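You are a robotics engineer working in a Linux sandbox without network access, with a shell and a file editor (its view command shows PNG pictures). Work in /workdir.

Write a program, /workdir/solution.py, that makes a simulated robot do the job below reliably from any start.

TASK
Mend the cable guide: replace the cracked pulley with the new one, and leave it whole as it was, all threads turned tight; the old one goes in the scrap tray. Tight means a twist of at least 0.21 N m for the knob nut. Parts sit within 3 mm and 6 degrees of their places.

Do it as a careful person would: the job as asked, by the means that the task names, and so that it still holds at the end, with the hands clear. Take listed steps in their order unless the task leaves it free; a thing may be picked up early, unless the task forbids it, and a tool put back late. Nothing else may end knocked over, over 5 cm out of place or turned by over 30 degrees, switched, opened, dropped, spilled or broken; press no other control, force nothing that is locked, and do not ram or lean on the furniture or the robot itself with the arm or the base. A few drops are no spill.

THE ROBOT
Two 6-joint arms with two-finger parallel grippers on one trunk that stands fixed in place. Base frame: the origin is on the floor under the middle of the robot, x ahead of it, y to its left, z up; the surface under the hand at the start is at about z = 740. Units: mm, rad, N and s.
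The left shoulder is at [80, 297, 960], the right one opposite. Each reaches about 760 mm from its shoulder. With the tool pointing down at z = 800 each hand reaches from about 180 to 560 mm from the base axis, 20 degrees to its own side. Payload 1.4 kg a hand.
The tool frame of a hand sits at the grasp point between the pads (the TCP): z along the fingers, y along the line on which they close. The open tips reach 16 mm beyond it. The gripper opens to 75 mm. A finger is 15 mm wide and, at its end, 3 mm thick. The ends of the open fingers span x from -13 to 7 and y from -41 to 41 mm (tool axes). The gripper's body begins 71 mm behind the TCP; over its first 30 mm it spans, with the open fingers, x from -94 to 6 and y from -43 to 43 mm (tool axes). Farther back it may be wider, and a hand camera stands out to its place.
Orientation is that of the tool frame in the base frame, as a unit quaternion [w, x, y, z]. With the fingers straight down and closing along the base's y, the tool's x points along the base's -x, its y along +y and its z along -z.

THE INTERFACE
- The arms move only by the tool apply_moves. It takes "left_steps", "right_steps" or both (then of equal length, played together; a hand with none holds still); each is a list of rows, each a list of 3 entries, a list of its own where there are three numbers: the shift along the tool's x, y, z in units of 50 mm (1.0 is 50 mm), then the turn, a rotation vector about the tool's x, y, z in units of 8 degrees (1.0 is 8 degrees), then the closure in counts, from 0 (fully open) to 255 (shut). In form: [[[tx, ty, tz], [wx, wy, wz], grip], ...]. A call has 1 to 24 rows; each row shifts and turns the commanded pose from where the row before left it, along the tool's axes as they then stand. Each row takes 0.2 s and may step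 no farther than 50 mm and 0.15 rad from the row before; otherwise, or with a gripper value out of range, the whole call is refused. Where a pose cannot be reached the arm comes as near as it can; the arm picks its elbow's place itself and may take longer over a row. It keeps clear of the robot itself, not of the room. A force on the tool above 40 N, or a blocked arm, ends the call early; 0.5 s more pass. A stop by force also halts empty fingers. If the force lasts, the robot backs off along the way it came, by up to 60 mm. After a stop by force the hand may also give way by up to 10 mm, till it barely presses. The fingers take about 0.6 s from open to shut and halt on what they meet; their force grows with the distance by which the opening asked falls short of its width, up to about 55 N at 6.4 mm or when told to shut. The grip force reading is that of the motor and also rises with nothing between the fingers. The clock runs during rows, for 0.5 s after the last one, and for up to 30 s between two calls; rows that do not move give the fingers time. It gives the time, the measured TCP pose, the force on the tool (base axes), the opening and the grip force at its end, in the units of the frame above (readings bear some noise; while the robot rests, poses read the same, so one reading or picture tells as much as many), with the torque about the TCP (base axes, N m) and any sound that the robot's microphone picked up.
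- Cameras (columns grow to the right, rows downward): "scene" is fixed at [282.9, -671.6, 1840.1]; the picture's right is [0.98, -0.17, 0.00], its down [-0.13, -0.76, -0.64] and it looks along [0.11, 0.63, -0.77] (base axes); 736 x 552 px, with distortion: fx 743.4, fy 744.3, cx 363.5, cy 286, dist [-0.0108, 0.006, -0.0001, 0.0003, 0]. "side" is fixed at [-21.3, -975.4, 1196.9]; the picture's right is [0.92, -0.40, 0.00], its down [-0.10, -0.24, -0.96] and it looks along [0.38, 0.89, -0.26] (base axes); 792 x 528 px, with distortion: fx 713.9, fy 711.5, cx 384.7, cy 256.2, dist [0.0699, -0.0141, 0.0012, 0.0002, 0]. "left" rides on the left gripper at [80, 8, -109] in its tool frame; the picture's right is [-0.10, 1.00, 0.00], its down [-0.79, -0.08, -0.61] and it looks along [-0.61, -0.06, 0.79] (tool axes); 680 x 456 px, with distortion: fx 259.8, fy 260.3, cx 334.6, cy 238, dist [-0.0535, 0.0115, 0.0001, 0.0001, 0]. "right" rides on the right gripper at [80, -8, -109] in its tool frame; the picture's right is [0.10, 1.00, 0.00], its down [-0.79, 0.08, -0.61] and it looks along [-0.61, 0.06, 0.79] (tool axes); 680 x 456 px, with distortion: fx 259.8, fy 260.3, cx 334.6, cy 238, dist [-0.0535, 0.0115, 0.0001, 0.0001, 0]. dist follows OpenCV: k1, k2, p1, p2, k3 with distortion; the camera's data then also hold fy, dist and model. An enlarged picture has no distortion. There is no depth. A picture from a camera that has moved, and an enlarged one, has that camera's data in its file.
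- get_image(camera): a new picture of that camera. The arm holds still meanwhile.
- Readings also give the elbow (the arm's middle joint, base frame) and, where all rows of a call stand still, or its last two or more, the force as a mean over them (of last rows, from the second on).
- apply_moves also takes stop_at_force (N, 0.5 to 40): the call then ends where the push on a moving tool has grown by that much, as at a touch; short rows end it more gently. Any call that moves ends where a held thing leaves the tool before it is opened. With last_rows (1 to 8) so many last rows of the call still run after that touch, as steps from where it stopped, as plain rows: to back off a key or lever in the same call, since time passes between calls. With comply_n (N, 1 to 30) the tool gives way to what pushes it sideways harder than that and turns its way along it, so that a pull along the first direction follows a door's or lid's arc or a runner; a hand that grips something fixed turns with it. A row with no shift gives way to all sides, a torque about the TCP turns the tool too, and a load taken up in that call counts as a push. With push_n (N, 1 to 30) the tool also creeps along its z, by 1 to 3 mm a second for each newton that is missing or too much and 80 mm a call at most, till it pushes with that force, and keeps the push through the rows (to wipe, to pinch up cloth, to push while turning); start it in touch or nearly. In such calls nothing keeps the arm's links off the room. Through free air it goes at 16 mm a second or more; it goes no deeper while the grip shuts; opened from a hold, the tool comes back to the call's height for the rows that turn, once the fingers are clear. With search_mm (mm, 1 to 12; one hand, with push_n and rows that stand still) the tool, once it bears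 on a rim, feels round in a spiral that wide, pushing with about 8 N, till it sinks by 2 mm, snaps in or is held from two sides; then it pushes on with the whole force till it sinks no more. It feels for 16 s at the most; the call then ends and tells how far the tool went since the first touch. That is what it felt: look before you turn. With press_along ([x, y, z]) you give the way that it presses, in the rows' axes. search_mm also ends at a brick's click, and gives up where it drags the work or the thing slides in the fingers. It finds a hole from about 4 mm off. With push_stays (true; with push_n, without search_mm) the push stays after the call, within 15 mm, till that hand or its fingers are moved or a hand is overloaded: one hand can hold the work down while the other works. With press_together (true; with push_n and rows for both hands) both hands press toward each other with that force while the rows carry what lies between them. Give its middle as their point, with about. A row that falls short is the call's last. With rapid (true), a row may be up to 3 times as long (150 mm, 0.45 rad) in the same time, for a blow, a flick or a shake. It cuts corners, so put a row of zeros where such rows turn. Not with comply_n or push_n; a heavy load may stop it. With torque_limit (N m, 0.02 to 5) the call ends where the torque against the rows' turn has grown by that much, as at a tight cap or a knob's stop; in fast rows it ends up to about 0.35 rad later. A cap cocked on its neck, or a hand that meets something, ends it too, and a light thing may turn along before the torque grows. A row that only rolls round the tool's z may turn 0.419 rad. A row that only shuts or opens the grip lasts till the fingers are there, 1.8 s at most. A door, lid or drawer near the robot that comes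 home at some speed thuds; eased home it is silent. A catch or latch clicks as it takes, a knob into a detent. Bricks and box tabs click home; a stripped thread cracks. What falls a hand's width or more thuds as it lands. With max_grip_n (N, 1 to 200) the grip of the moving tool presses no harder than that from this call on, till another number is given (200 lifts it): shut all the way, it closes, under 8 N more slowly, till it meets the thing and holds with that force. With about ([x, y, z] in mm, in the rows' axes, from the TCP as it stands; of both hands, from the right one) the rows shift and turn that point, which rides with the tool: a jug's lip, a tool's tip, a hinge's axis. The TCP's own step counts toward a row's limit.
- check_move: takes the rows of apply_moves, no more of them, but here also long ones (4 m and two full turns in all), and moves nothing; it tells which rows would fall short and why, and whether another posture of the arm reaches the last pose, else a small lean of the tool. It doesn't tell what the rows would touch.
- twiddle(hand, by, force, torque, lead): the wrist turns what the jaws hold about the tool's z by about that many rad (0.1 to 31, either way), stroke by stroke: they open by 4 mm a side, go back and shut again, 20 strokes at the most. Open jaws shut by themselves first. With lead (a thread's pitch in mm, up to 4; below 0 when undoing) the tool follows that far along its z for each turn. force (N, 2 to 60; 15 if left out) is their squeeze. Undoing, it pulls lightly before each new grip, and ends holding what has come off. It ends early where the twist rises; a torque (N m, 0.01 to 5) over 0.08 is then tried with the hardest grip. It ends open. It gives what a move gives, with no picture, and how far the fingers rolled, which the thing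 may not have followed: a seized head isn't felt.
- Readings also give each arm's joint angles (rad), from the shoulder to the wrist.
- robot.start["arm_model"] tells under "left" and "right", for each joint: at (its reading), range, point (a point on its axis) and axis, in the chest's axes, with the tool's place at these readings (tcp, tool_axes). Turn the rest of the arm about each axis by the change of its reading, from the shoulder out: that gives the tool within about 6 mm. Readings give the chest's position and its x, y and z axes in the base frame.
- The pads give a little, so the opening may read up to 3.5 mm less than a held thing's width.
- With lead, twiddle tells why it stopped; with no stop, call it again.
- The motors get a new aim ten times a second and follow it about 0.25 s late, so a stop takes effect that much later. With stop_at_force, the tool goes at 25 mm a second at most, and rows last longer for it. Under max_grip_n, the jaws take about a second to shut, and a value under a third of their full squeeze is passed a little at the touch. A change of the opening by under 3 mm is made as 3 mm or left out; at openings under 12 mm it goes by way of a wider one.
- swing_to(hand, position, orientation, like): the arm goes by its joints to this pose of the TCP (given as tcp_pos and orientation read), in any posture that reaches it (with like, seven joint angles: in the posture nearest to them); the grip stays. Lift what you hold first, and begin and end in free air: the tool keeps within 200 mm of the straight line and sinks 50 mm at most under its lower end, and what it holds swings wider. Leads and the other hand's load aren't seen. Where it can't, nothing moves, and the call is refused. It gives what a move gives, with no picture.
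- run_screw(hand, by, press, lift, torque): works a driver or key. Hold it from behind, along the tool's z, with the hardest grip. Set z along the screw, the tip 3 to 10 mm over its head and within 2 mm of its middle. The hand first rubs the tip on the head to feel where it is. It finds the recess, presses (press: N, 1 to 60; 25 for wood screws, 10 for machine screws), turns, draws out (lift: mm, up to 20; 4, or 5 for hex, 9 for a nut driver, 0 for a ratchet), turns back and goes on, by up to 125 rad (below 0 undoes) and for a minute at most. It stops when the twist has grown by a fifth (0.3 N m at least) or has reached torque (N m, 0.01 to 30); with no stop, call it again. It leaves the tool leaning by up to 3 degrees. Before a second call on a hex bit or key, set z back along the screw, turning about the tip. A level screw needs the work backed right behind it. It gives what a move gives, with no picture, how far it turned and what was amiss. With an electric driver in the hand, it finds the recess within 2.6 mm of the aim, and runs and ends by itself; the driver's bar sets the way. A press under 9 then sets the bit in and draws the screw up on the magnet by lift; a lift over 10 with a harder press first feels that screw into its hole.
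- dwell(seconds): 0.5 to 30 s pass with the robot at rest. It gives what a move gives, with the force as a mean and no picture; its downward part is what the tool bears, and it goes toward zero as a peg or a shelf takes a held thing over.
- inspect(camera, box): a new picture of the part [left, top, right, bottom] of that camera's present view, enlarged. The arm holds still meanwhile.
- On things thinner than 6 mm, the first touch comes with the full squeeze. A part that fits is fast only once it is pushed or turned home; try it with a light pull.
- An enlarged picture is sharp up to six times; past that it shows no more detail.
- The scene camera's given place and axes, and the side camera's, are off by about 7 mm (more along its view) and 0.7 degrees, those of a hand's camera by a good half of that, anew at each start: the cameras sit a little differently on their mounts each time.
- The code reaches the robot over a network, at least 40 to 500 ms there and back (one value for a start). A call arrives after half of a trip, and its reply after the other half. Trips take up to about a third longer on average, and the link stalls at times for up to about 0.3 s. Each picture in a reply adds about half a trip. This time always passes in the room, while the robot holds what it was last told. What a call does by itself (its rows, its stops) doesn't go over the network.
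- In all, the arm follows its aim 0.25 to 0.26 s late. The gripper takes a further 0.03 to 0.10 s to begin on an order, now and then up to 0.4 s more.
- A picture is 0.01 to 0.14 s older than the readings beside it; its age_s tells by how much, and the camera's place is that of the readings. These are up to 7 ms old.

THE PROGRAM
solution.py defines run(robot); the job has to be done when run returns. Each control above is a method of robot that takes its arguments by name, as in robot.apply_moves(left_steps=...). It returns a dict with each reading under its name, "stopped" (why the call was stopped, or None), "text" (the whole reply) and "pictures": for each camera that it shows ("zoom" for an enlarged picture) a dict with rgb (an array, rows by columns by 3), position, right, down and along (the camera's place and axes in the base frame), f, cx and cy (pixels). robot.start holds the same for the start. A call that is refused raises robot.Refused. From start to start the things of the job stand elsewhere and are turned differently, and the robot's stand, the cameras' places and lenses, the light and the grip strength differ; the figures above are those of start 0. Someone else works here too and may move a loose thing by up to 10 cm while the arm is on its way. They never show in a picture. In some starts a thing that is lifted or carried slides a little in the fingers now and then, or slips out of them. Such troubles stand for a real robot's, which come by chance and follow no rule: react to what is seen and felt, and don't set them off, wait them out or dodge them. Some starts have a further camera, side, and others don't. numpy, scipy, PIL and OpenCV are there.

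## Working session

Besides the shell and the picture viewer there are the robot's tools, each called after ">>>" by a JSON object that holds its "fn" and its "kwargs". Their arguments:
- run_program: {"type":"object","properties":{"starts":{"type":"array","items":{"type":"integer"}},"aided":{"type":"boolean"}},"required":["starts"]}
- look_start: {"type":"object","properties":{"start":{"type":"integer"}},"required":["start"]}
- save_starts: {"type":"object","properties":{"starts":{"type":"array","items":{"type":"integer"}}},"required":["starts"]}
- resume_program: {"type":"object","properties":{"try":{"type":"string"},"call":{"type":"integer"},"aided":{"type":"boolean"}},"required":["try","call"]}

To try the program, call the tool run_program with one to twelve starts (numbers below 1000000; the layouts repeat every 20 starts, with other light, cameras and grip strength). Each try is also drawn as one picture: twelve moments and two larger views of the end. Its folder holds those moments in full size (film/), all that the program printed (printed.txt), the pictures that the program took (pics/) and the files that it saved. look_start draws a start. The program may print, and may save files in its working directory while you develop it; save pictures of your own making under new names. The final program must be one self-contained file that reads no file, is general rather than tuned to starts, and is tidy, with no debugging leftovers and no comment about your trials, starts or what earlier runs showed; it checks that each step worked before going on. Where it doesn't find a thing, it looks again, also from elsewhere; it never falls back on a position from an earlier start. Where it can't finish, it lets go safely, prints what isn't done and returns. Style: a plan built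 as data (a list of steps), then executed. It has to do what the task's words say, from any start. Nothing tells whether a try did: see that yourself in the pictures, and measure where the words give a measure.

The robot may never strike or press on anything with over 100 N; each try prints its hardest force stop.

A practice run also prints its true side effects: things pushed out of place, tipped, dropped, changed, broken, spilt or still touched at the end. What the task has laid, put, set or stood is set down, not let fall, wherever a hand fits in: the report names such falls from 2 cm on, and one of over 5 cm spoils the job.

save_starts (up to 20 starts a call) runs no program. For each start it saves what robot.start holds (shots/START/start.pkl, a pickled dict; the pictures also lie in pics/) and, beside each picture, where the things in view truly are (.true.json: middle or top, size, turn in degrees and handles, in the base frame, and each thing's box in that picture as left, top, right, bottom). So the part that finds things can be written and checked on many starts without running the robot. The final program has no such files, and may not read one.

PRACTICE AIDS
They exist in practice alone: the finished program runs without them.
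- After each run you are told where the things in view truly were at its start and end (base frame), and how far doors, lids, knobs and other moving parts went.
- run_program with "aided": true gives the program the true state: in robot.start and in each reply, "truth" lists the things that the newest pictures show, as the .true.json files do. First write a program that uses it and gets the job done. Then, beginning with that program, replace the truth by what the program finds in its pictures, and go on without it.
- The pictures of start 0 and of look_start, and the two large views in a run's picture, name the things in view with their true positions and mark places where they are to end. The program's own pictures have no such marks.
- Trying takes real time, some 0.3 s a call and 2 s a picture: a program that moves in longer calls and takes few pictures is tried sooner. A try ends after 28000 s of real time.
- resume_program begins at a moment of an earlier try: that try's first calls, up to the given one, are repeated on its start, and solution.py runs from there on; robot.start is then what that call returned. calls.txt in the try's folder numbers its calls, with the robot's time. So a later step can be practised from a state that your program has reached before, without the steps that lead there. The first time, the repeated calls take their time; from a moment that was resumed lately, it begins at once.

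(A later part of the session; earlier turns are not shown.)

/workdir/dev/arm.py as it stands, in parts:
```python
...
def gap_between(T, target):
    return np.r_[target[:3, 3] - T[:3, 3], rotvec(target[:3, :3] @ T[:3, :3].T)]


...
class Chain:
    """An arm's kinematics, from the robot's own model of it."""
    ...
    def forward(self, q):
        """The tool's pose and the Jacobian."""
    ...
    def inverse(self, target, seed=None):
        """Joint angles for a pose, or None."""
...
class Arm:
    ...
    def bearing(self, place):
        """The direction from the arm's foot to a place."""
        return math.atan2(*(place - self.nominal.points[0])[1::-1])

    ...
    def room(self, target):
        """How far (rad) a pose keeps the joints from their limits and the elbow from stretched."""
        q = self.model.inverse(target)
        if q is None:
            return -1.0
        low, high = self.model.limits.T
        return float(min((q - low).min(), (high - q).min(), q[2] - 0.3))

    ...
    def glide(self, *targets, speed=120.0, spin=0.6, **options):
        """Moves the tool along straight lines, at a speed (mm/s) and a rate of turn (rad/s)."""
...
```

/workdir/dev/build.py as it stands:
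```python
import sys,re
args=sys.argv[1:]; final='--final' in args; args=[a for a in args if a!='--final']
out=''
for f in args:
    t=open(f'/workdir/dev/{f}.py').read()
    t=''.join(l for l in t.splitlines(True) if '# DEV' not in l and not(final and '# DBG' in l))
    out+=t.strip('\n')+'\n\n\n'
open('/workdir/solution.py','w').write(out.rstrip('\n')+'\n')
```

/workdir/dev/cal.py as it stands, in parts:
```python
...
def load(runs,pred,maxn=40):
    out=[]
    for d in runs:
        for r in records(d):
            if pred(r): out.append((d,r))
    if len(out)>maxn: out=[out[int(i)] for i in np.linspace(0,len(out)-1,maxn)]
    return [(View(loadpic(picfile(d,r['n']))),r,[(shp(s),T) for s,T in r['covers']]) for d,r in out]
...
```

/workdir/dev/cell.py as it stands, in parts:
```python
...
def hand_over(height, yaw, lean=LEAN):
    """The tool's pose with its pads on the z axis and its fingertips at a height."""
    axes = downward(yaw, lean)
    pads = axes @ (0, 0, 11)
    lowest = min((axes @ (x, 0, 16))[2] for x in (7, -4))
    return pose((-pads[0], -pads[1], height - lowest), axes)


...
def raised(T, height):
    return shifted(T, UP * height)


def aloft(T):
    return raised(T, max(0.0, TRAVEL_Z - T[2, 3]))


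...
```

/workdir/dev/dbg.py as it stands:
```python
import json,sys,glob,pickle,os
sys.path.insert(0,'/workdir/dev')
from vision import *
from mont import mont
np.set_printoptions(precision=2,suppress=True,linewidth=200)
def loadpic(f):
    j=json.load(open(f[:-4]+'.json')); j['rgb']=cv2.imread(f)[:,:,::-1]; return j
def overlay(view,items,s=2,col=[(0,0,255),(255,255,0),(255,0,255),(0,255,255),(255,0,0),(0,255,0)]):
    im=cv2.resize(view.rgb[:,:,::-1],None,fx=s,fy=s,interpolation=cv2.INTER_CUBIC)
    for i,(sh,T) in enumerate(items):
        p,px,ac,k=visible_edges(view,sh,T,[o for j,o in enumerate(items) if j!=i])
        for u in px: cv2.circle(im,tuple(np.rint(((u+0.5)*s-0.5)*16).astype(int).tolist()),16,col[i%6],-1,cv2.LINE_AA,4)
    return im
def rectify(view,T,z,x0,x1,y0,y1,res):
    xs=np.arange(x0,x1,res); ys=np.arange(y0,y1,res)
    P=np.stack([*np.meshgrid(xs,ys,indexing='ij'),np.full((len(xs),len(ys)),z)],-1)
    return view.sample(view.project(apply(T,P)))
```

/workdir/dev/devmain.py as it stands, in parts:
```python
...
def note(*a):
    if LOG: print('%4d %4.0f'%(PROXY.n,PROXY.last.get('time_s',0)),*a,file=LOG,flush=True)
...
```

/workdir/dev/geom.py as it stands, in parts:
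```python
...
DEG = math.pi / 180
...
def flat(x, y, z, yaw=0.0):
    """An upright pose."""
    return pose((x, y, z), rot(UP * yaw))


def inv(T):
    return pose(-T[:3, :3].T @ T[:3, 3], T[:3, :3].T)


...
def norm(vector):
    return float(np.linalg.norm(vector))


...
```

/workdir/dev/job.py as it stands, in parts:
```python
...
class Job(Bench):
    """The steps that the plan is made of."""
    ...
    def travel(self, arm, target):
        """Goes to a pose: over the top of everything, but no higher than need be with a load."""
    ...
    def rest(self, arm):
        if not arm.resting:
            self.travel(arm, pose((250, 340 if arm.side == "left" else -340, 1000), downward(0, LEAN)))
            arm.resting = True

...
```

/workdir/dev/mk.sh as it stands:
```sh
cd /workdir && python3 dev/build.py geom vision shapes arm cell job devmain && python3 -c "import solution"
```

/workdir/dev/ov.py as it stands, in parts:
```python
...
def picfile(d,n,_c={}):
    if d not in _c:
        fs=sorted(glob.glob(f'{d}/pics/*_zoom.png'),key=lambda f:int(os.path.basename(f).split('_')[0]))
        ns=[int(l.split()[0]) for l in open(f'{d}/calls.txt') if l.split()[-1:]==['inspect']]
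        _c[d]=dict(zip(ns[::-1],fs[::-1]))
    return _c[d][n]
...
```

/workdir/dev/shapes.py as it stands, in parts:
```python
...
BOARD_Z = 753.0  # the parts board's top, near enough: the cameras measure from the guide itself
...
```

```bash
cd /workdir; cat dev/devmain.py dev/e2.py dev/ov.py; ls runs | tail -20; cat runs/014_start1/log.txt | tail -70
```

```text
import pickle,time,os,json,traceback
np.set_printoptions(precision=2,suppress=True,linewidth=200)
class Proxy:
    def __init__(s,r): s.r=r; s.start=r.start; s.Refused=r.Refused; s.n=0; s.last=r.start; s._tray=None
    def __getattr__(s,n):
        def f(**k):
            s.n+=1; o=getattr(s.r,n)(**k); s.last=o
            if o.get('stopped'): note('  !!',n,o['stopped'])
            for l in o.get('text','').splitlines():
                if any(w in l.lower() for w in('sound','thud','crack ','cracks','click','heard')): note('  ##',l[:200])
            for th in o.get('truth') or []:
                if th['name']=='scrap tray' and 'centre' in th:
                    if getattr(s,'_tray',None)!=th['centre']: note('  (tray)',th['centre'],th['yaw'])
                    s._tray=th['centre']
            return o
        return f
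PROXY=None; RECORDS=[]; LOG=None
def note(*a):
    if LOG: print('%4d %4.0f'%(PROXY.n,PROXY.last.get('time_s',0)),*a,file=LOG,flush=True)
def shape_name(sh):
    if isinstance(sh,Fingers): return sh.gap
    for k,v in dict(FRAME=FRAME,TRAY=TRAY,FIXTURES=FIXTURES,SHOULDERS=SHOULDERS,NUT=NUT.shape,BAR=BAR.shape,COLLAR=COLLAR.shape,PULLEY=PULLEY.shape).items():
        if v is sh: return k
def record(tag,view,shape,fit,covers):
    if LOG:
        with open('records.pkl','ab') as f: pickle.dump(dict(n=PROXY.n,tag=tag,shape=shape_name(shape),pose=fit.pose,score=fit.score,count=fit.count,covers=[(shape_name(s),T) for s,T in covers],view=view.pose,truth=PROXY.last.get('truth')),f)
def truth_of(arm,part,G):
    T=PROXY.last.get('truth') or []
    c=(G@part.seat)[:3,3]; key='nut' if 'nut' in part.name else part.name
    L=[t for t in T if key in t['name'] and 'centre' in t]
    if not L: return ''
    t=min(L,key=lambda t:norm(np.array(t['centre'])-c)); f=[t for t in T if 'frame' in t['name']]
    return '%s %s %s'%(t['centre'],t['yaw'],t['tilt'])+(' F %s %s'%(f[0]['centre'],f[0]['tilt']) if f else '')
class Pk(pickle.Pickler):
    def persistent_id(s,o):
        if o is PROXY: return ('proxy',)
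        if isinstance(o,type) and globals().get(o.__name__) is o and o.__name__ in('Job','Arm','Chain','View','Part'): return ('g',o.__name__)
        for k in('NUT','BAR','COLLAR','PULLEY'):
            if o is globals()[k]: return ('g',k)
class Up(pickle.Unpickler):
    def persistent_load(s,p): return PROXY if p[0]=='proxy' else globals()[p[1]]
def key_of(r): return '%.2f'%r['time_s']+str(np.round(r['left_tcp_pos'],0))+str(np.round(r['right_tcp_pos'],0))
def run(robot):
    global PROXY,LOG
    import glob
    PROXY=Proxy(robot); LOG=open('log.txt','w'); t0=time.time()
    cfg=json.load(open('/workdir/dev/cfg.json'))
    if cfg.get('exec'): exec(open(cfg['exec']).read(),globals())
    if robot.start['time_s']>1:
        here=np.r_[robot.start['left_tcp_pos'],robot.start['right_tcp_pos']]
        best=min(((norm(np.array(json.load(open(f))[0])-here),f) for pat in cfg['states'] for f in glob.glob('/workdir/runs/'+pat+'.json')))
        job,first,PROXY.n=Up(open(best[1][:-5]+'.pkl','rb')).load(); note('resumed',best)
        first=cfg.get('first',first)
    else: job,first=Job(PROXY),0
    def save(i):
        Pk(open('state%02d.pkl'%i,'wb')).dump((job,i,PROXY.n))
        json.dump([[*map(float,np.r_[job.arms[0].nominal.forward(job.arms[0].motors)[0][:3,3],job.arms[1].nominal.forward(job.arms[1].motors)[0][:3,3]])],PROXY.n],open('state%02d.json'%i,'w'))
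    try:
        for i in range(first,min(len(PLAN),cfg.get('stop',99))):
            save(i)
            note('STEP',i,*PLAN[i],'wall %.0f'%(time.time()-t0))
            if hasattr(job,'attempt'): job.attempt(PLAN[i])
            else: getattr(job,PLAN[i][0])(*PLAN[i][1:])
        save(i+1); note('END')
    except Exception as e:
        note(traceback.format_exc()); print('FAILED',PLAN[i],repr(e))
    print('wall %.0f'%(time.time()-t0))
def which():
    here=np.r_[PROXY.start['left_tcp_pos'],PROXY.start['right_tcp_pos']]
    return min((norm(np.r_[s['left_tcp_pos'],s['right_tcp_pos']]-here),n) for n in range(20) for s in [pickle.load(open(f'/workdir/shots/{n}/start.pkl','rb'))])[1]
def expB(self,name):
    nut=self.parts[name]; arm=self.fitter(nut); self.engage(arm)
    first,last=self.stroke_ends(arm,nut)
    self.reach_nut(arm,nut,first)
    def log(tag,h): note('  ',tag,'%.0f'%(h/DEG),'gap',arm.gap,'tw %.2f'%(-arm.torque@arm.pose[:3,2]),'F',arm.force,arm.reply[arm.side+'_grasp_force'],truth_of(arm,nut,self.guide))
    for force in (7,12,18):
        arm.settle(self.over_nut(nut,0,first),1.5,1.5,2*DEG,tries=2)
        arm.grip(0,max_grip_n=200)
        self.turn(arm,nut,(0,.3),(first,first+90*DEG),learn=False); log('undo',0)
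        arm.grip(50); self.turn(arm,nut,(.3,.3),(first+90*DEG,last))
        arm.settle(self.over_nut(nut,.3,last),1.5,1.5,2*DEG,tries=2)
        arm.grip(0,max_grip_n=force); log('grip %d'%force,0)
        self.turn(arm,nut,(.3,0),(last,first),learn=False); log('weak',0)
        arm.grip(50); log('open',0)
    self.turn(arm,nut,(0,0),(first,last)); h=last
    arm.settle(self.over_nut(nut,0,last),1.5,1.5,2*DEG,tries=2)
    arm.grip(0,max_grip_n=200)
    for k in range(20):
        self.turn(arm,nut,(0,0),(h,h-9*DEG),spin=.3,learn=False); h-=9*DEG; log('hard',h)
    arm.grip(50); self.move(arm,raised(arm.pose,40))
Job.expB=expB
W=which(); note('start',W)
if W==15: PLAN=[('find_guide',),('expB','left nut')]
if W==5: PLAN=[('find_guide',),('unscrew','right nut'),('set_aside','right nut'),('mount','right nut'),('tighten','right nut'),('withdraw',)]
if W==6: PLAN=[('find_guide',),('unscrew','left nut'),('set_aside','left nut'),('mount','left nut'),('tighten','left nut'),('withdraw',)]
# usage: ov.py run_dir n1 n2 ...  -> overlay montage in pics/a.png
import sys; sys.path.insert(0,'/workdir/dev')
from dbg import *
import shapes as S
def shp(n):
    if not isinstance(n,str): return Fingers(n)
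    o=getattr(S,n); return o.shape if isinstance(o,S.Kind) else o
def records(d):
    R=[]
    with open(f'{d}/records.pkl','rb') as f:
        try:
            while 1: R.append(pickle.load(f))
        except EOFError: pass
    return R
def picfile(d,n,_c={}):
    if d not in _c:
        fs=sorted(glob.glob(f'{d}/pics/*_zoom.png'),key=lambda f:int(os.path.basename(f).split('_')[0]))
        ns=[int(l.split()[0]) for l in open(f'{d}/calls.txt') if l.split()[-1:]==['inspect']]
        _c[d]=dict(zip(ns[::-1],fs[::-1]))
    return _c[d][n]
if __name__=='__main__':
    ims=[]
    for n in sys.argv[1:]:
        if '_' in n: d='/workdir/runs/'+n; R=records(d); continue
        r=[r for r in R if r['n']==int(n)][0]
        v=View(loadpic(picfile(d,r['n'])))
        im=overlay(v,[(shp(r['shape']),r['pose'])]+[(shp(s),T) for s,T in r['covers'] if s not in('FIXTURES','SHOULDERS')],s=1,col=[(0,0,255)]+[(255,255,0)]*5)
        im=cv2.resize(im,(680,456)); cv2.putText(im,'%s %s %.2f %d'%(n,r['tag'],r['score'],r['count']),(5,18),0,.6,(0,255,255),2); ims.append(im)
    c=3 if len(ims)>4 else 2
    while len(ims)%c: ims.append(ims[0]*0)
    cv2.imwrite('/workdir/pics/a.png',np.vstack([np.hstack(ims[i:i+c]) for i in range(0,len(ims),c)]))
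011_start4
011_start9
012_start0
012_start1
012_start12
012_start15
012_start4
012_start9
013_start15
013_start4
013_start9
014_start0
014_start1
014_start12
014_start14
014_start15
014_start4
014_start5
014_start6
014_start9
 170  380   stroke 9 run 6.9 27.8 [0.04 0.12 0.12] [332.0, -142.0, 814.0] 123.0 0 F [332.0, -86.0, 785.0] 0
 174  392   stroke 10 run 7.5 28.2 [0.05 0.08 0.12] [331.0, -142.0, 816.0] -34.0 1 F [332.0, -86.0, 785.0] 0
 178  403   stroke 11 run 8.2 28.2 [0.05 0.11 0.1 ] [331.0, -142.0, 815.0] 172.0 1 F [332.0, -86.0, 785.0] 0
 180  406   pull [-0.3  0.1 -1. ] [-1.4  0.  -5.5] [332.0, -141.0, 822.0] 173.0 2 F [332.0, -86.0, 785.0] 0
 181    0   look 0.65 303 [-0.5  1.5 -0.5] [0.2 0.1 0.5] [0.3 0.2 0.3]
 182    0   gauge right nut 0.76 94 [ 0.5 -0.  15.1] tilt 0.8 yaw 29
 184    0   load right nut 0.79 94 [ 2.4  0.1 21.3] [ 1.2 -1.4  0.2] [  1.1   0.4 -43.7] 28.2
 184    0 STEP 6 set_aside right nut wall 1119
 184    0   carry [102. 101. 101. 101. 101. 101.  97.  97.  90.  81.  81.  74.  60.  57.  50.  41.  37.  37.  37.  39.]
 187    0   look 0.68 324 [-1.6 -1.3  0.8] [-0.1  0.3 -0.4] [0.2 0.2 0.3]
 188    0   load right nut 0.81 96 [ 2.3  0.  21.4] [ 0.2 -0.  -0.1] [ 0.  -0.7  0. ] 28.2
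 190  423   set down [-0.4  0.1 -1. ]
 193    0   locate right nut 0.76 112 [ 336.1 -214.   753.8] tilt 0.3 like 0.96 (-0.88, 0.42)
 193    0 STEP 7 set_aside cover bar wall 1158
 196    0   look 0.70 379 [-0.8  0.1  0. ] [-0.3  0.1  0.2] [0.2 0.2 0.2]
 198    0   look 0.64 334 [ 1.3 -0.3  0.2] [ 0.1 -0.2  0.1] [0.2 0.2 0.2]
 203  445   at grasp [-1.  -0.5 -0.2]
 206    0   load cover bar 0.65 217 [ 3.   0.1 19.2] [-0.2 -0.8 -1.2] [ 0.  -0.1 -0. ] 33.0
 206    0   carry [97. 97. 97. 90. 76. 62. 48. 37.]
 208    0   look 0.69 435 [0.3 0.7 0.3] [ 0.   0.  -0.1] [0.2 0.2 0.3]
 209    0   load cover bar 0.75 217 [ 2.8  0.2 19.6] [-0.   0.3 -0.4] [ 0.2  0.1 -0. ] 33.0
 211  459   set down [-0.3  0.1  0.8]
 214    0   locate cover bar 0.80 235 [230.6 -74.4 752.6] tilt 0.4 like 0.98 (0.19, 0.42)
 214    0 STEP 8 set_aside collar wall 1228
 217    0   look 0.72 500 [ 0.4 -0.4 -0.4] [ 0.   0.3 -0.3] [0.2 0.2 0.2]
 219    0   look 0.73 436 [-0.8  0.9  0. ] [0.  0.1 0.1] [0.2 0.2 0.2]
 222  477   at grasp [-0.4 -0.8 -0.1]
 225    0   load collar 0.74 96 [ 2.2  0.  18.6] [ 0.1  0.1 -0.2] [ 0.   0.2 -0. ] 20.5
 225    0   carry [81. 86. 93. 97. 97. 97. 90. 76. 62. 48. 37.]
 227    0   load collar 0.78 96 [ 2.2  0.1 18.6] [-0.1  0.1 -0. ] [ 0.   0.1 -0. ] 20.5
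 229  491   set down [-1.1  0.9 -0.3]
 232    0   locate collar 0.73 135 [ 276.6 -211.9  752.6] tilt 0.2 like 0.92 (-0.23, -0.56)
 232    0 STEP 9 scrap cracked pulley wall 1289
 235    0   look 0.66 562 [ 0.  -0.3  0.4] [0.1 0.3 0.1] [0.2 0.2 0.2]
 237    0   look 0.65 542 [-0.2  0.4  0.1] [0.2 0.2 0.1] [0.2 0.2 0.2]
 241  512   at grasp [ 0.2 -0.1  0.3]
 244    0   load cracked pulley 0.69 144 [ 2.6  0.1 18.1] [-0.7 -0.8  0.1] [-0.2  0.5 -0. ] 50.6
 244    0   carry [90. 97. 97. 97. 97. 97. 97. 90. 76. 62. 49. 49. 58. 65. 65. 65. 65. 65. 65. 67.]
 247    0   tray [[0.62 1.73 1.73 0.  ]]
 249    0   tray [[0.63 0.   0.   0.  ]]
 251    0   load cracked pulley 0.72 144 [ 2.7  0.1 17.9] [-0.1  0.   0.2] [-0.  -0.1  0. ] 50.6
 253  533   set down [-0.3 -0.3 -1.7]
 256    0   locate cracked pulley 0.73 163 [ 356.2 -359.6  758.4] tilt 0.4 like 0.90 (-0.51, -0.02)
 256    0 STEP 10 mount new pulley wall 1377
 260    0   locate new pulley 0.80 166 [299.6 216.1 754.7] tilt 0.4 like 0.96 (0.12, 0.38)
 262    0   locate new pulley 0.80 166 [300.1 216.8 755.2] tilt 0.5 like 0.96 (0.13, 0.38)
 268  558   at grasp [  7.5  17.  -86.4]
 270  563   TROUBLE the fingers did not close on the new pulley
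 275    0   locate new pulley 0.80 166 [300.  217.5 755.1] tilt 0.6 like 0.97 (0.15, 0.38)
 277    0   locate new pulley 0.81 165 [299.5 217.7 755.4] tilt 0.7 like 0.97 (0.17, 0.38)
 283  577   at grasp [  9.2  12.1 -84.2]
 285  581   TROUBLE the fingers did not close on the new pulley
 290    0   locate new pulley 0.83 163 [301.3 216.9 756.7] tilt 0.6 like 0.96 (0.09, 0.36)
 292    0   locate new pulley 0.76 169 [300.6 215.9 755.6] tilt 0.6 like 0.94 (0.07, 0.37)
 297  604   !! apply_moves stopped in row 4 (right hand): the force on the tool passed its limit at 41 N (the readings are from after the stop); the commanded pose is now the measured one
 297  604   at grasp [19.  33.9  1.3]
 298  605   !! apply_moves stopped in row 5 (right hand): the force on the tool passed its limit at 50 N (the readings are from after the stop); the commanded pose is now the measured one
 299  607   TROUBLE the fingers did not close on the new pulley
 300  608   !! apply_moves stopped in row 3 (right hand): the arm was blocked (hand on something outside); the commanded pose is now the measured one
 303  614   !! apply_moves stopped in row 12 (right hand): the force on the tool passed its limit at 40 N (the readings are from after the stop); the commanded pose is now the measured one
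 303  614   TROUBLE the right arm was stopped: stopped in row 12 (right hand): the force on the tool passed its limit at 40 N (the readings are from after the stop); the commanded pose is now the measured one
 308    0   TROUBLE the new pulley is not where it was
 308    0 Traceback (most recent call last):
  File "solution.py", line 1764, in run
    if hasattr(job,'attempt'): job.attempt(PLAN[i])
                               ~~~~~~~~~~~^^^^^^^^^
  File "solution.py", line 1678, in attempt
    raise Trouble(trouble)
<run_path>.Trouble: the new pulley is not where it was
```

```bash
cd /workdir; sed -n 250,275p runs/014_start1/calls.txt | cut -c1-250; ls runs/014_start1; ls runs/014_start1/pics | tail -50 | head -30; head -c 1500 runs/014_start1/printed.txt
```

```text
250 528.9 s apply_moves
251 529.0 s inspect
252 530.9 s apply_moves
253 532.9 s apply_moves
254 534.5 s apply_moves
255 536.5 s apply_moves
256 536.6 s inspect
257 540.5 s apply_moves
258 544.8 s apply_moves
259 548.0 s apply_moves
260 548.1 s inspect
261 550.9 s apply_moves
262 551.0 s inspect
263 554.5 s apply_moves
264 555.4 s apply_moves
265 556.1 s apply_moves
266 556.9 s apply_moves
267 557.7 s apply_moves
268 558.5 s apply_moves
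269 559.3 s apply_moves
270 562.7 s apply_moves
271 564.1 s apply_moves
272 565.5 s apply_moves
273 567.1 s apply_moves
274 568.4 s apply_moves
275 568.4 s inspect
calls.txt
film
film.png
log.txt
pics
printed.txt
records.pkl
solution.py
state00.json
state00.pkl
state01.json
state01.pkl
state02.json
state02.pkl
state03.json
state03.pkl
state04.json
state04.pkl
state05.json
state05.pkl
state06.json
state06.pkl
state07.json
state07.pkl
state08.json
state08.pkl
state09.json
state09.pkl
state10.json
state10.pkl
235_zoom.json
235_zoom.png
237_zoom.json
237_zoom.png
245_zoom.json
245_zoom.png
248_zoom.json
248_zoom.png
249_zoom.json
249_zoom.png
254_zoom.json
254_zoom.png
257_zoom.json
257_zoom.png
259_zoom.json
259_zoom.png
266_zoom.json
266_zoom.png
268_zoom.json
268_zoom.png
273_zoom.json
273_zoom.png
276_zoom.json
276_zoom.png
278_zoom.json
278_zoom.png
286_zoom.json
286_zoom.png
289_zoom.json
289_zoom.png
mount new pulley: the fingers did not close on the new pulley
mount new pulley: the fingers did not close on the new pulley
mount new pulley: the fingers did not close on the new pulley
mount new pulley: the right arm was stopped: stopped in row 12 (right hand): the force on the tool passed its limit at 40 N (the readings are from after the stop); the commanded pose is now the measured one
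mount new pulley: the new pulley is not where it was
FAILED ('mount', 'new pulley') Trouble(Missing('the new pulley is not where it was'))
wall 1577
```

```bash
cd /workdir; for s in 0 4 9 12 14; do echo == $s; grep -E "STEP|TROUBLE" runs/014_start$s/log.txt | cut -c1-100; done
```

```text
== 0
   0    0 STEP 0 find_guide wall 0
   8    0 STEP 1 find new pulley wall 31
  13    0 STEP 2 search_tray wall 50
  27    0 STEP 3 unscrew left nut wall 105
 110    0 STEP 4 set_aside left nut wall 644
 118    0 STEP 5 unscrew right nut wall 688
 128  296   TROUBLE the fingers did not close on the right nut
 205    0 STEP 6 set_aside right nut wall 1241
 208    0   TROUBLE the left hand cannot get at the right nut
 217    0 STEP 7 set_aside cover bar wall 1306
 236    0 STEP 8 set_aside collar wall 1374
 257    0 STEP 9 scrap cracked pulley wall 1475
 282    0 STEP 10 mount new pulley wall 1577
 350    0 STEP 11 mount collar wall 1830
 381    0 STEP 12 mount cover bar wall 1952
 424    0 STEP 13 mount left nut wall 2113
 513    0 STEP 14 tighten left nut wall 2405
 615    0 STEP 15 mount right nut wall 3305
 683    0 STEP 16 tighten right nut wall 3554
 788    0 STEP 17 withdraw wall 4164
== 4
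   0    0 STEP 0 find_guide wall 0
   8    0 STEP 1 find new pulley wall 32
  13    0 STEP 2 search_tray wall 50
  27    0 STEP 3 unscrew left nut wall 99
 101    0 STEP 4 set_aside left nut wall 561
 109    0 STEP 5 unscrew right nut wall 594
 191    0 STEP 6 set_aside right nut wall 1125
 200    0 STEP 7 set_aside cover bar wall 1161
 219    0 STEP 8 set_aside collar wall 1228
 237    0 STEP 9 scrap cracked pulley wall 1298
 265    0 STEP 10 mount new pulley wall 1409
 269    0   TROUBLE the new pulley is not where it was
 355    0 STEP 11 mount collar wall 1722
 419    0 STEP 12 mount cover bar wall 1925
 543    0 STEP 13 mount left nut wall 2301
 628    0 STEP 14 tighten left nut wall 2594
 726    0 STEP 15 mount right nut wall 3429
 781    0 STEP 16 tighten right nut wall 3628
 858    0 STEP 17 withdraw wall 4043
== 9
   0    0 STEP 0 find_guide wall 0
   8    0 STEP 1 find new pulley wall 34
  13    0 STEP 2 search_tray wall 56
  27    0 STEP 3 unscrew left nut wall 115
 101    0 STEP 4 set_aside left nut wall 603
 109    0 STEP 5 unscrew right nut wall 644
 185    0 STEP 6 set_aside right nut wall 1186
 193    0 STEP 7 set_aside cover bar wall 1231
 212    0 STEP 8 set_aside collar wall 1312
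 231    0 STEP 9 scrap cracked pulley wall 1394
 258    0 STEP 10 mount new pulley wall 1505
 313    0 STEP 11 mount collar wall 1739
 350    0 STEP 12 mount cover bar wall 1893
 537 1136   TROUBLE the cover bar does not go onto its peg
 557    0 STEP 13 mount left nut wall 2651
 606    0 STEP 14 tighten left nut wall 2891
 685    0 STEP 15 mount right nut wall 3568
 720    0 STEP 16 tighten right nut wall 3700
 806    0 STEP 17 withdraw wall 4134
== 12
   0    0 STEP 0 find_guide wall 0
   8    0 STEP 1 find new pulley wall 32
  13    0 STEP 2 search_tray wall 49
  27    0 STEP 3 unscrew left nut wall 96
 109    0 STEP 4 set_aside left nut wall 577
 117    0 STEP 5 unscrew right nut wall 615
 188    0 STEP 6 set_aside right nut wall 1084
 196    0 STEP 7 set_aside cover bar wall 1115
 214    0 STEP 8 set_aside collar wall 1173
 235    0 STEP 9 scrap cracked pulley wall 1254
 261    0 STEP 10 mount new pulley wall 1344
 345    0 STEP 11 mount collar wall 1616
 379    0 STEP 12 mount cover bar wall 1739
 532    0 STEP 13 mount left nut wall 2170
 560    0 STEP 14 tighten left nut wall 2256
 650    0 STEP 15 mount right nut wall 2998
 690    0 STEP 16 tighten right nut wall 3129
 786    0 STEP 17 withdraw wall 3730
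== 14
   0    0 STEP 0 find_guide wall 0
  10    0 STEP 1 find new pulley wall 35
  23    0 STEP 2 search_tray wall 86
  30    0 STEP 3 unscrew left nut wall 106
 107    0 STEP 4 set_aside left nut wall 555
 115    0 STEP 5 unscrew right nut wall 591
 190    0 STEP 6 set_aside right nut wall 1039
 198    0 STEP 7 set_aside cover bar wall 1079
 218    0 STEP 8 set_aside collar wall 1148
 237    0 STEP 9 scrap cracked pulley wall 1217
 261    0 STEP 10 mount new pulley wall 1308
 317    0 STEP 11 mount collar wall 1514
 350    0 STEP 12 mount cover bar wall 1628
 449    0 STEP 13 mount left nut wall 1923
 638 1082   TROUBLE the left nut does not go onto its peg
 674    0 STEP 14 tighten left nut wall 2694
 775    0 STEP 15 mount right nut wall 3459
 804    0 STEP 16 tighten right nut wall 3556
 907    0 STEP 17 withdraw wall 4064
```

```bash
cd /workdir; ls runs/014_start1/film; python3 - <<'E'
import sys; sys.path.insert(0,'dev')
import json,numpy as np
for n in (257,259):
    pass
import glob
sys.argv=['x']
from ov import *
d='/workdir/runs/014_start1'
for n in (260,262,275,277,290,292):
    f=picfile(d,n); j=json.load(open(f[:-4]+'.json')); print(n,f[-14:],np.round(j['position'],1),np.round(j['along'],2),np.round(j['right'],2))
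E
python3 dev/ov.py 014_start1 260 262 275 277 290 292
```

```text
00_0s.png
01_28s.png
02_57s.png
03_90s.png
04_118s.png
05_152s.png
06_196s.png
07_244s.png
08_308s.png
09_406s.png
10_507s.png
11_619s.png
260 s/303_zoom.png [249.5  85.9 941.1] [ 0.23  0.81 -0.54] [-0.96  0.28  0.  ]
262 s/305_zoom.png [248.9  84.5 941.6] [ 0.23  0.8  -0.55] [-0.96  0.28  0.  ]
275 s/319_zoom.png [248.4  87.5 940.9] [ 0.22  0.81 -0.54] [-0.96  0.27  0.02]
277 s/321_zoom.png [248.4  88.1 940.6] [ 0.22  0.82 -0.54] [-0.96  0.27  0.02]
290 s/334_zoom.png [252.1 103.4 901.3] [ 0.28  0.84 -0.47] [-0.95  0.32  0.  ]
292 s/336_zoom.png [245.9  74.1 896.3] [ 0.19  0.85 -0.49] [-0.97  0.23  0.03]
```

View /workdir/runs/014_start1/film.png

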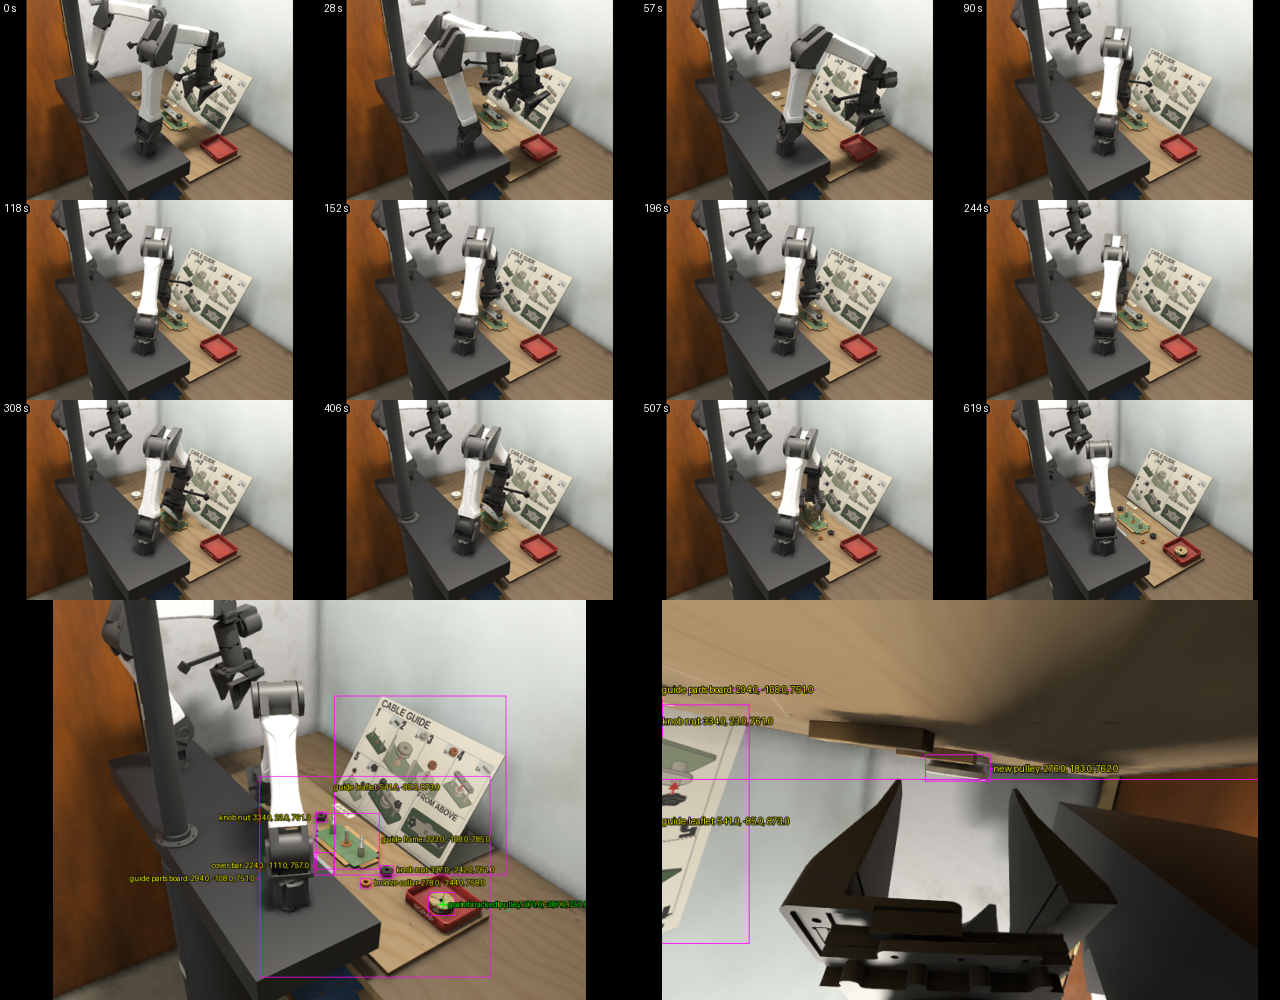

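```bash
cd /workdir; cat > dev/e3.py <<'E'
def expR(self):
    arm=self.arms[1]; self.rest(self.arms[0]); arm.resting=False
    for xy in ((300,216),(300,150)):
      for lean in (20*DEG,11*DEG):
        place=flat(*xy,BOARD_Z); h=place@hand_over(40,arm.bearing(place[:3,3]),lean)
        note('room',arm.room(h),arm.model.inverse(h))
        if arm.room(h)<0: continue
        self.travel(arm,raised(h,90))
        note(arm.reply['text'])
        T=arm.nominal.forward(arm.aim)[0]; row=inv(T)@raised(T,-90)
        r=self.robot.check_move(right_steps=[[(row[:3,3]/50/3).tolist(),[0,0,0],0]]*3); note(r['text'])
        arm.glide(h,speed=40,learn=False); note(arm.reply['text']); note(gap_between(arm.pose,h)); arm.aim=arm.motors.copy()
        arm.glide(raised(arm.pose,60),learn=False)
Job.expR=expR
PLAN=[('expR',)]
E
echo '{"exec":"/workdir/dev/e3.py"}' > dev/cfg.json; sh dev/mk.sh
```

```text
(no output)
```

>>> {"fn": "run_program", "kwargs": {"starts": [1], "aided": true}}

```text
start 1: the program ran to its end; ended at 15 s after 9 calls; force stops 0; side effects: none; picture: runs/015_start1/film.png
truly, at the start (base frame, mm): new pulley middle [294.0, 207.0, 762.0], turned -54.0 degrees; cover bar middle [332.0, -85.0, 795.0], turned -90.0 degrees; knob nut middle [332.0, -29.0, 807.0], turned -90.0 degrees; knob nut middle [332.0, -141.0, 807.0], turned -90.0 degrees; cracked pulley middle [332.0, -85.0, 772.0], turned -90.0 degrees; guide scrap top [372.0, -365.0, 757.0], turned -90.0 degrees; scrap tray middle [372.0, -365.0, 768.0], turned -90.0 degrees; guide frame middle [332.0, -85.0, 785.0], turned -90.0 degrees; guide parts board middle [302.0, -85.0, 751.0], turned -90.0 degrees; guide leaflet middle [541.0, -85.0, 873.0], turned -90.0 degrees
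truly, at the end (base frame, mm): new pulley middle [294.0, 207.0, 762.0], turned -54.0 degrees; cover bar middle [332.0, -85.0, 795.0], turned -90.0 degrees; knob nut middle [332.0, -29.0, 807.0], turned -90.0 degrees; knob nut middle [332.0, -141.0, 807.0], turned -90.0 degrees; cracked pulley middle [332.0, -85.0, 772.0], turned -90.0 degrees; guide scrap top [372.0, -365.0, 757.0], turned -90.0 degrees; scrap tray middle [372.0, -365.0, 768.0], turned -90.0 degrees; guide frame middle [332.0, -85.0, 785.0], turned -90.0 degrees; guide parts board middle [302.0, -85.0, 751.0], turned -90.0 degrees; guide leaflet middle [541.0, -85.0, 873.0], turned -90.0 degrees
expR: the right arm cannot reach [299. 187. 904.]
expR: the right arm cannot reach [299. 187. 904.]
expR: the right arm cannot reach [299. 187. 904.]
expR: the right arm cannot reach [299. 187. 904.]
expR: the right arm cannot reach [299. 187. 904.]
FAILED ('expR',) Trouble(Trouble('the right arm cannot reach [299. 187. 904.]'))
wall 12
```

```bash
cd /workdir; cat runs/015_start1/log.txt | grep -v -E "^(left_|chest|truth|right_(wrist|finger|grasp))" | cut -c1-400 | head -120
```

```text
   0    0 STEP 0 expR wall 0
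   1    4   (tray) [372.0, -365.0, 768.0] -90.0
   1    4 room 0.1748407262712815 [1.14 1.28 0.47 1.04 1.57 0.  ]
   1    4   TROUBLE the right arm cannot reach [299. 187. 904.]
   3    7 room 0.1748407262712815 [1.14 1.28 0.47 1.04 1.57 0.  ]
   3    7   TROUBLE the right arm cannot reach [299. 187. 904.]
   5    9 room 0.1748407262712815 [1.14 1.28 0.47 1.04 1.57 0.  ]
   5    9   TROUBLE the right arm cannot reach [299. 187. 904.]
   7   12 room 0.1748407262712815 [1.14 1.28 0.47 1.04 1.57 0.  ]
   7   12   TROUBLE the right arm cannot reach [299. 187. 904.]
   9   14 room 0.1748407262712815 [1.14 1.28 0.47 1.04 1.57 0.  ]
   9   14   TROUBLE the right arm cannot reach [299. 187. 904.]
   9   14 Traceback (most recent call last):
  File "solution.py", line 1764, in run
    if hasattr(job,'attempt'): job.attempt(PLAN[i])
                               ~~~~~~~~~~~^^^^^^^^^
  File "solution.py", line 1678, in attempt
    raise Trouble(trouble)
<run_path>.Trouble: the right arm cannot reach [299. 187. 904.]
```

```bash
cd /workdir; cat > dev/e3.py <<'E'
def expR(self):
    arm=self.arms[1]; self.rest(self.arms[0]); arm.resting=False
    for xy in ((300,216),(300,150),(480,50)):
      for lean in (20*DEG,):
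        place=flat(*xy,BOARD_Z); h=place@hand_over(30,arm.bearing(place[:3,3]),lean)
        note('room',arm.room(h),arm.model.inverse(h))
        if arm.room(h)<0: continue
        if xy[0]>400: h=raised(h,60)
        self.travel(arm,aloft(h))
        note(arm.reply['text'])
        T=arm.nominal.forward(arm.aim)[0]; row=inv(T)@raised(T,-90)
        r=self.robot.check_move(right_steps=[[(row[:3,3]/50/3).tolist(),[0,0,0],0]]*3); note(r['text'])
        arm.glide(h,speed=40,learn=False); note(arm.reply['text']); note(gap_between(arm.pose,h)); arm.aim=arm.motors.copy()
        arm.glide(aloft(arm.pose),learn=False)
Job.expR=expR
PLAN=[('expR',)]
E
```

```text
(no output)
```

>>> {"fn": "run_program", "kwargs": {"starts": [1], "aided": true}}

```text
start 1: the program ran to its end; ended at 15 s after 9 calls; force stops 0; side effects: none; picture: runs/016_start1/film.png
truly, at the start (base frame, mm): new pulley middle [294.0, 207.0, 762.0], turned -54.0 degrees; cover bar middle [332.0, -85.0, 795.0], turned -90.0 degrees; knob nut middle [332.0, -29.0, 807.0], turned -90.0 degrees; knob nut middle [332.0, -141.0, 807.0], turned -90.0 degrees; cracked pulley middle [332.0, -85.0, 772.0], turned -90.0 degrees; guide scrap top [372.0, -365.0, 757.0], turned -90.0 degrees; scrap tray middle [372.0, -365.0, 768.0], turned -90.0 degrees; guide frame middle [332.0, -85.0, 785.0], turned -90.0 degrees; guide parts board middle [302.0, -85.0, 751.0], turned -90.0 degrees; guide leaflet middle [541.0, -85.0, 873.0], turned -90.0 degrees
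truly, at the end (base frame, mm): new pulley middle [294.0, 207.0, 762.0], turned -54.0 degrees; cover bar middle [332.0, -85.0, 795.0], turned -90.0 degrees; knob nut middle [332.0, -29.0, 807.0], turned -90.0 degrees; knob nut middle [332.0, -141.0, 807.0], turned -90.0 degrees; cracked pulley middle [332.0, -85.0, 772.0], turned -90.0 degrees; guide scrap top [372.0, -365.0, 757.0], turned -90.0 degrees; scrap tray middle [372.0, -365.0, 768.0], turned -90.0 degrees; guide frame middle [332.0, -85.0, 785.0], turned -90.0 degrees; guide parts board middle [302.0, -85.0, 751.0], turned -90.0 degrees; guide leaflet middle [541.0, -85.0, 873.0], turned -90.0 degrees
expR: the right arm cannot reach [298. 213. 858.]
expR: the right arm cannot reach [298. 213. 858.]
expR: the right arm cannot reach [298. 213. 858.]
expR: the right arm cannot reach [298. 213. 858.]
expR: the right arm cannot reach [298. 213. 858.]
FAILED ('expR',) Trouble(Trouble('the right arm cannot reach [298. 213. 858.]'))
wall 13
```

```bash
cd /workdir; cat runs/016_start1/log.txt | grep -v -E "^(left_|chest|truth|right_(wrist|finger|grasp))" | cut -c1-600 | head -120
```

```text
   0    0 STEP 0 expR wall 0
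   1    4   (tray) [372.0, -365.0, 768.0] -90.0
   1    4 room 0.22534908965406758 [1.14 1.27 0.53 1.   1.57 0.  ]
   1    4   TROUBLE the right arm cannot reach [298. 213. 858.]
   3    7 room 0.22534908965406758 [1.14 1.27 0.53 1.   1.57 0.  ]
   3    7   TROUBLE the right arm cannot reach [298. 213. 858.]
   5    9 room 0.22534908965406758 [1.14 1.27 0.53 1.   1.57 0.  ]
   5    9   TROUBLE the right arm cannot reach [298. 213. 858.]
   7   12 room 0.22534908965406758 [1.14 1.27 0.53 1.   1.57 0.  ]
   7   12   TROUBLE the right arm cannot reach [298. 213. 858.]
   9   15 room 0.22534908965406758 [1.14 1.27 0.53 1.   1.57 0.  ]
   9   15   TROUBLE the right arm cannot reach [298. 213. 858.]
   9   15 Traceback (most recent call last):
  File "solution.py", line 1764, in run
    if hasattr(job,'attempt'): job.attempt(PLAN[i])
                               ~~~~~~~~~~~^^^^^^^^^
  File "solution.py", line 1678, in attempt
    raise Trouble(trouble)
<run_path>.Trouble: the right arm cannot reach [298. 213. 858.]
```

```bash
cd /workdir; python3 - <<'E'
import sys; sys.path.insert(0,'dev')
from cell import *
import pickle
np.set_printoptions(precision=2,suppress=True,linewidth=200)
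s=pickle.load(open('shots/1/start.pkl','rb'))
c=Chain(s,'right')
print(c.limits.T, c.rest); print(c.points); print(c.axes)
for q2 in np.arange(0,1.3,.1):
    q=c.rest.copy(); q[2]=q2; T,J=c.forward(q)
    print('%.1f'%q2, '%.0f'%(np.linalg.det(J)/1e6), np.linalg.svd(J*np.array([1,1,1,200,200,200])[:,None])[1][-1].round(1))
E
grep -n "elbow" runs/014_start1/printed.txt | head -3
```

```text
[[-2.58 -1.54  0.03 -1.54  0.03 -2.06]
 [ 3.02  2.06  3.05  1.54  3.11  2.06]] [0.17 0.08 1.78 1.28 1.56 0.16]
[[  60.  -300.   919.2]
 [  79.7 -296.7  960.1]
 [  99.3 -293.4 1223.3]
 [ 347.8 -251.6 1212. ]
 [ 387.6 -244.9 1138.4]
 [ 348.9 -251.  1102.7]]
[[ 0.    0.    1.  ]
 [-0.17  0.99  0.  ]
 [-0.17  0.99  0.  ]
 [-0.17  0.99  0.  ]
 [-0.99 -0.17 -0.01]
 [ 0.01  0.01 -1.  ]]
0.0 1 16.4
0.1 1 9.5
0.2 0 2.7
0.3 -1 4.0
0.4 -2 10.6
0.5 -3 17.1
0.6 -5 23.6
0.7 -7 30.0
0.8 -9 36.3
0.9 -11 42.6
1.0 -13 49.0
1.1 -15 55.3
1.2 -16 61.6
```

```bash
cd /workdir; cat dev/t7.py; python3 - <<'E'
import sys; sys.path.insert(0,'dev')
from cell import *
import pickle,json,glob
np.set_printoptions(precision=2,suppress=True,linewidth=200)
for n in range(20):
    s=pickle.load(open(f'shots/{n}/start.pkl','rb'))
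    T={}
    for f in glob.glob(f'shots/{n}/pics/*.true.json'):
        j=json.load(open(f)); 
        for t in (j if isinstance(j,list) else j.get('things',j)): T[t['name']]=t
    g=np.array(T['guide frame']['centre']); p=np.array(T['new pulley']['centre']) if 'new pulley' in T else None
    out=[]
    for name,xy,z in(('axle',g[:2],60),('ln',g[:2]+(0,56),95),('rn',g[:2]-(0,56),95),('tray',g[:2]+(40,-280),60),('new',None if p is None else p[:2],60)):
        if xy is None: continue
        side='left' if xy[1]>0 else 'right'; c=Chain(s,side)
        b=math.atan2(*(xy-c.points[0][:2])[::-1]); q=c.inverse(flat(*xy,BOARD_Z)@hand_over(z,b))
        out.append('%s %s d%.0f q2 %s'%(name,side[0],norm(xy-c.points[0][:2]),None if q is None else round(q[2],2)))
    print(n,g[:2],T['guide frame']['yaw'],None if p is None else p[:2],' | '.join(out))
E
```

```text
# offline planning check
import sys,pickle,json,time; sys.path.insert(0,'/workdir')
from solution import *
class R: Refused=Exception
for s in range(20):
    r=R(); r.start=pickle.load(open(f'/workdir/shots/{s}/start.pkl','rb'))
    tr={t['name']:t for t in json.load(open(f'/workdir/shots/{s}/pics/000_scene.true.json'))['things']}
    j=Job(r); c=tr['guide frame']['centre']; j.set_guide(flat(*c)); j.tray=j.guide@pose((40,-280,0)); t0=time.time(); g=j.sight_guide([View(p) for p in r.start['pictures'].values()]); print([round(apart(x,j.guide)) for x in g],end=' ')
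    P=j.parts; o=[]
    if 'new pulley' in tr:
        n=tr['new pulley']['centre']; P['new pulley'].pose=flat(n[0],n[1],n[2]-9)
    else: P['new pulley'].pose=j.guide@flat(0,300,0)
    def d(a,h): return 'NONE' if h is None else '%s%d/%d'%(a.side[0],heading_of(h)/DEG,round(math.asin(np.hypot(h[0,2],h[1,2]))/DEG))
    def by(a,tk,p,h):
        p.grasp=inv(h)@p.pose; a.load=p; p.pose=None
        wish=p.spot if p.kind is not PULLEY and p.kind is not COLLAR else p.spot*(1,np.sign(p.spot[1])*(1 if tk.side=='left' else -1))
        for place in j.free_spots(p):
            h2=j.release_for(a,place,True); h3=None if h2 is None else j.grasp_for(tk,p,place,True)
            if h3 is not None: break
        else: o.append('NOSPOT')
        p.pose=place; a.load=None; o.append('>%s%s'%((inv(j.guide)@place)[:2,3].round().astype(int),d(tk,h3)))
        return h3
    for nme in ['left nut','right nut']:
        p=P[nme]; a=j.fitter(p); e=j.stroke_ends(a,p); o.append('| nut %s %d'%(a.side[0],(e[1]-e[0])/DEG)); p.pose=raised(p.pose,8); by(a,a,p,j.over_nut(p,8,e[1]))
    for nme in ['cover bar','collar']:
        p=P[nme]; a=j.fitter(p); h=j.grasp_for(a,p); o.append('| '+nme[:3]+' '+d(a,h))
        if h is not None: by(a,a,p,h)
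    p=P['cracked pulley']; a=j.nearest_arm(j.tray); h=j.grasp_for(a,p,spare=True); o.append('| old '+d(a,h))
    if h is None: b=j.other(a); h=j.grasp_for(b,p); o.append(d(b,h)); h=by(b,a,p,h)
    p.grasp=inv(h)@p.pose; a.load=p; p.pose=None; o.append(d(a,j.release_for(a,raised(j.tray,4)))); a.load=None
    p=P['new pulley']; a=j.nearest_arm(p.pose); h=j.grasp_for(a,p); o.append('| new '+d(a,h))
    if h is not None:
        b=j.fitter(p); h=by(a,b,p,h)
    o.append('| on')
    for nme in ['new pulley','collar','cover bar','left nut','right nut']:
        p=P[nme]; b=j.fitter(p); h=j.grasp_for(b,p); p.grasp=inv(h)@p.pose; b.load=p; p.pose=None; o.append(d(b,j.release_for(b,raised(j.guide@p.seat,8*(p.kind is NUT))))); b.load=None; p.pose=j.guide@p.seat
    print(s,int(c[0]),int(c[1]),*o,'%.0fs'%(time.time()-t0),flush=True)
0 [482. 115.] -90.0 [546. 449.] axle l d461 q2 1.26 | ln l d441 q2 1.32 | rn l d486 q2 0.94 | tray r d481 q2 1.09 | new l d508 q2 0.79
1 [332. -85.] -90.0 [294. 207.] axle r d347 q2 1.94 | ln r d384 q2 1.68 | rn r d315 q2 2.01 | tray r d319 q2 2.07 | new l d252 q2 2.35
2 [382. 115.] -90.0 [403. 382.] axle l d371 q2 1.81 | ln l d347 q2 1.87 | rn l d402 q2 1.57 | tray r d386 q2 1.73 | new l d353 q2 1.91
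3 [432.  15.] -90.0 [387. 324.] axle l d469 q2 1.2 | ln l d437 q2 1.35 | rn r d453 q2 1.23 | tray r d414 q2 1.58 | new l d328 q2 2.02
4 [382.  65.] -90.0 [461. 334.] axle l d399 q2 1.66 | ln l d368 q2 1.76 | rn l d434 q2 1.37 | tray r d372 q2 1.81 | new l d402 q2 1.64
5 [382.  15.] -90.0 [479. 297.] axle l d430 q2 1.48 | ln l d395 q2 1.61 | rn r d413 q2 1.51 | tray r d364 q2 1.85 | new l d419 q2 1.54
6 [432. -35.] -90.0 [494. 302.] axle r d457 q2 1.29 | ln l d465 q2 1.14 | rn r d427 q2 1.42 | tray r d412 q2 1.59 | new l d434 q2 1.45
7 [332.  65.] -90.0 [287. 364.] axle l d360 q2 1.87 | ln l d326 q2 1.97 | rn l d398 q2 1.59 | tray r d323 q2 2.05 | new l d236 q2 2.42
8 [432.  15.] -90.0 [469. 392.] axle l d469 q2 1.2 | ln l d437 q2 1.35 | rn r d453 q2 1.23 | tray r d413 q2 1.58 | new l d419 q2 1.54
9 [332.  15.] -90.0 [352. 393.] axle l d394 q2 1.69 | ln l d356 q2 1.82 | rn r d375 q2 1.72 | tray r d314 q2 2.09 | new l d306 q2 2.12
10 [382.  65.] -90.0 [422. 315.] axle l d399 q2 1.66 | ln l d369 q2 1.76 | rn l d434 q2 1.37 | tray r d372 q2 1.81 | new l d362 q2 1.86
11 [432. -85.] -90.0 [436. 256.] axle r d430 q2 1.48 | ln r d460 q2 1.18 | rn r d404 q2 1.56 | tray r d417 q2 1.56 | new l d378 q2 1.78
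12 [432. 115.] -90.0 [449. 488.] axle l d415 q2 1.57 | ln l d394 q2 1.62 | rn l d443 q2 1.31 | tray r d433 q2 1.45 | new l d432 q2 1.46
13 [382. -35.] -90.0 [367. 281.] axle r d417 q2 1.56 | ln l d426 q2 1.43 | rn r d384 q2 1.68 | tray r d362 q2 1.86 | new l d308 q2 2.12
14 [382. -85.] -90.0 [435. 277.] axle r d387 q2 1.73 | ln r d421 q2 1.46 | rn r d359 q2 1.8 | tray r d368 q2 1.83 | new l d376 q2 1.79
15 [482. -35.] -90.0 [570. 256.] axle r d499 q2 0.91 | ln l d506 q2 0.68 | rn r d471 q2 1.09 | tray r d463 q2 1.24 | new l d512 q2 0.73
16 [382. -85.] -90.0 [447. 300.] axle r d387 q2 1.73 | ln r d421 q2 1.46 | rn r d359 q2 1.81 | tray r d368 q2 1.83 | new l d387 q2 1.73
17 [332.  15.] -90.0 [364. 351.] axle l d394 q2 1.69 | ln l d356 q2 1.82 | rn r d376 q2 1.72 | tray r d314 q2 2.09 | new l d308 q2 2.11
18 [432.  65.] -90.0 [498. 283.] axle l d440 q2 1.41 | ln l d413 q2 1.51 | rn l d472 q2 1.08 | tray r d421 q2 1.53 | new l d438 q2 1.42
19 [432.  65.] -90.0 [524. 329.] axle l d440 q2 1.41 | ln l d413 q2 1.51 | rn l d472 q2 1.07 | tray r d421 q2 1.53 | new l d465 q2 1.23
```

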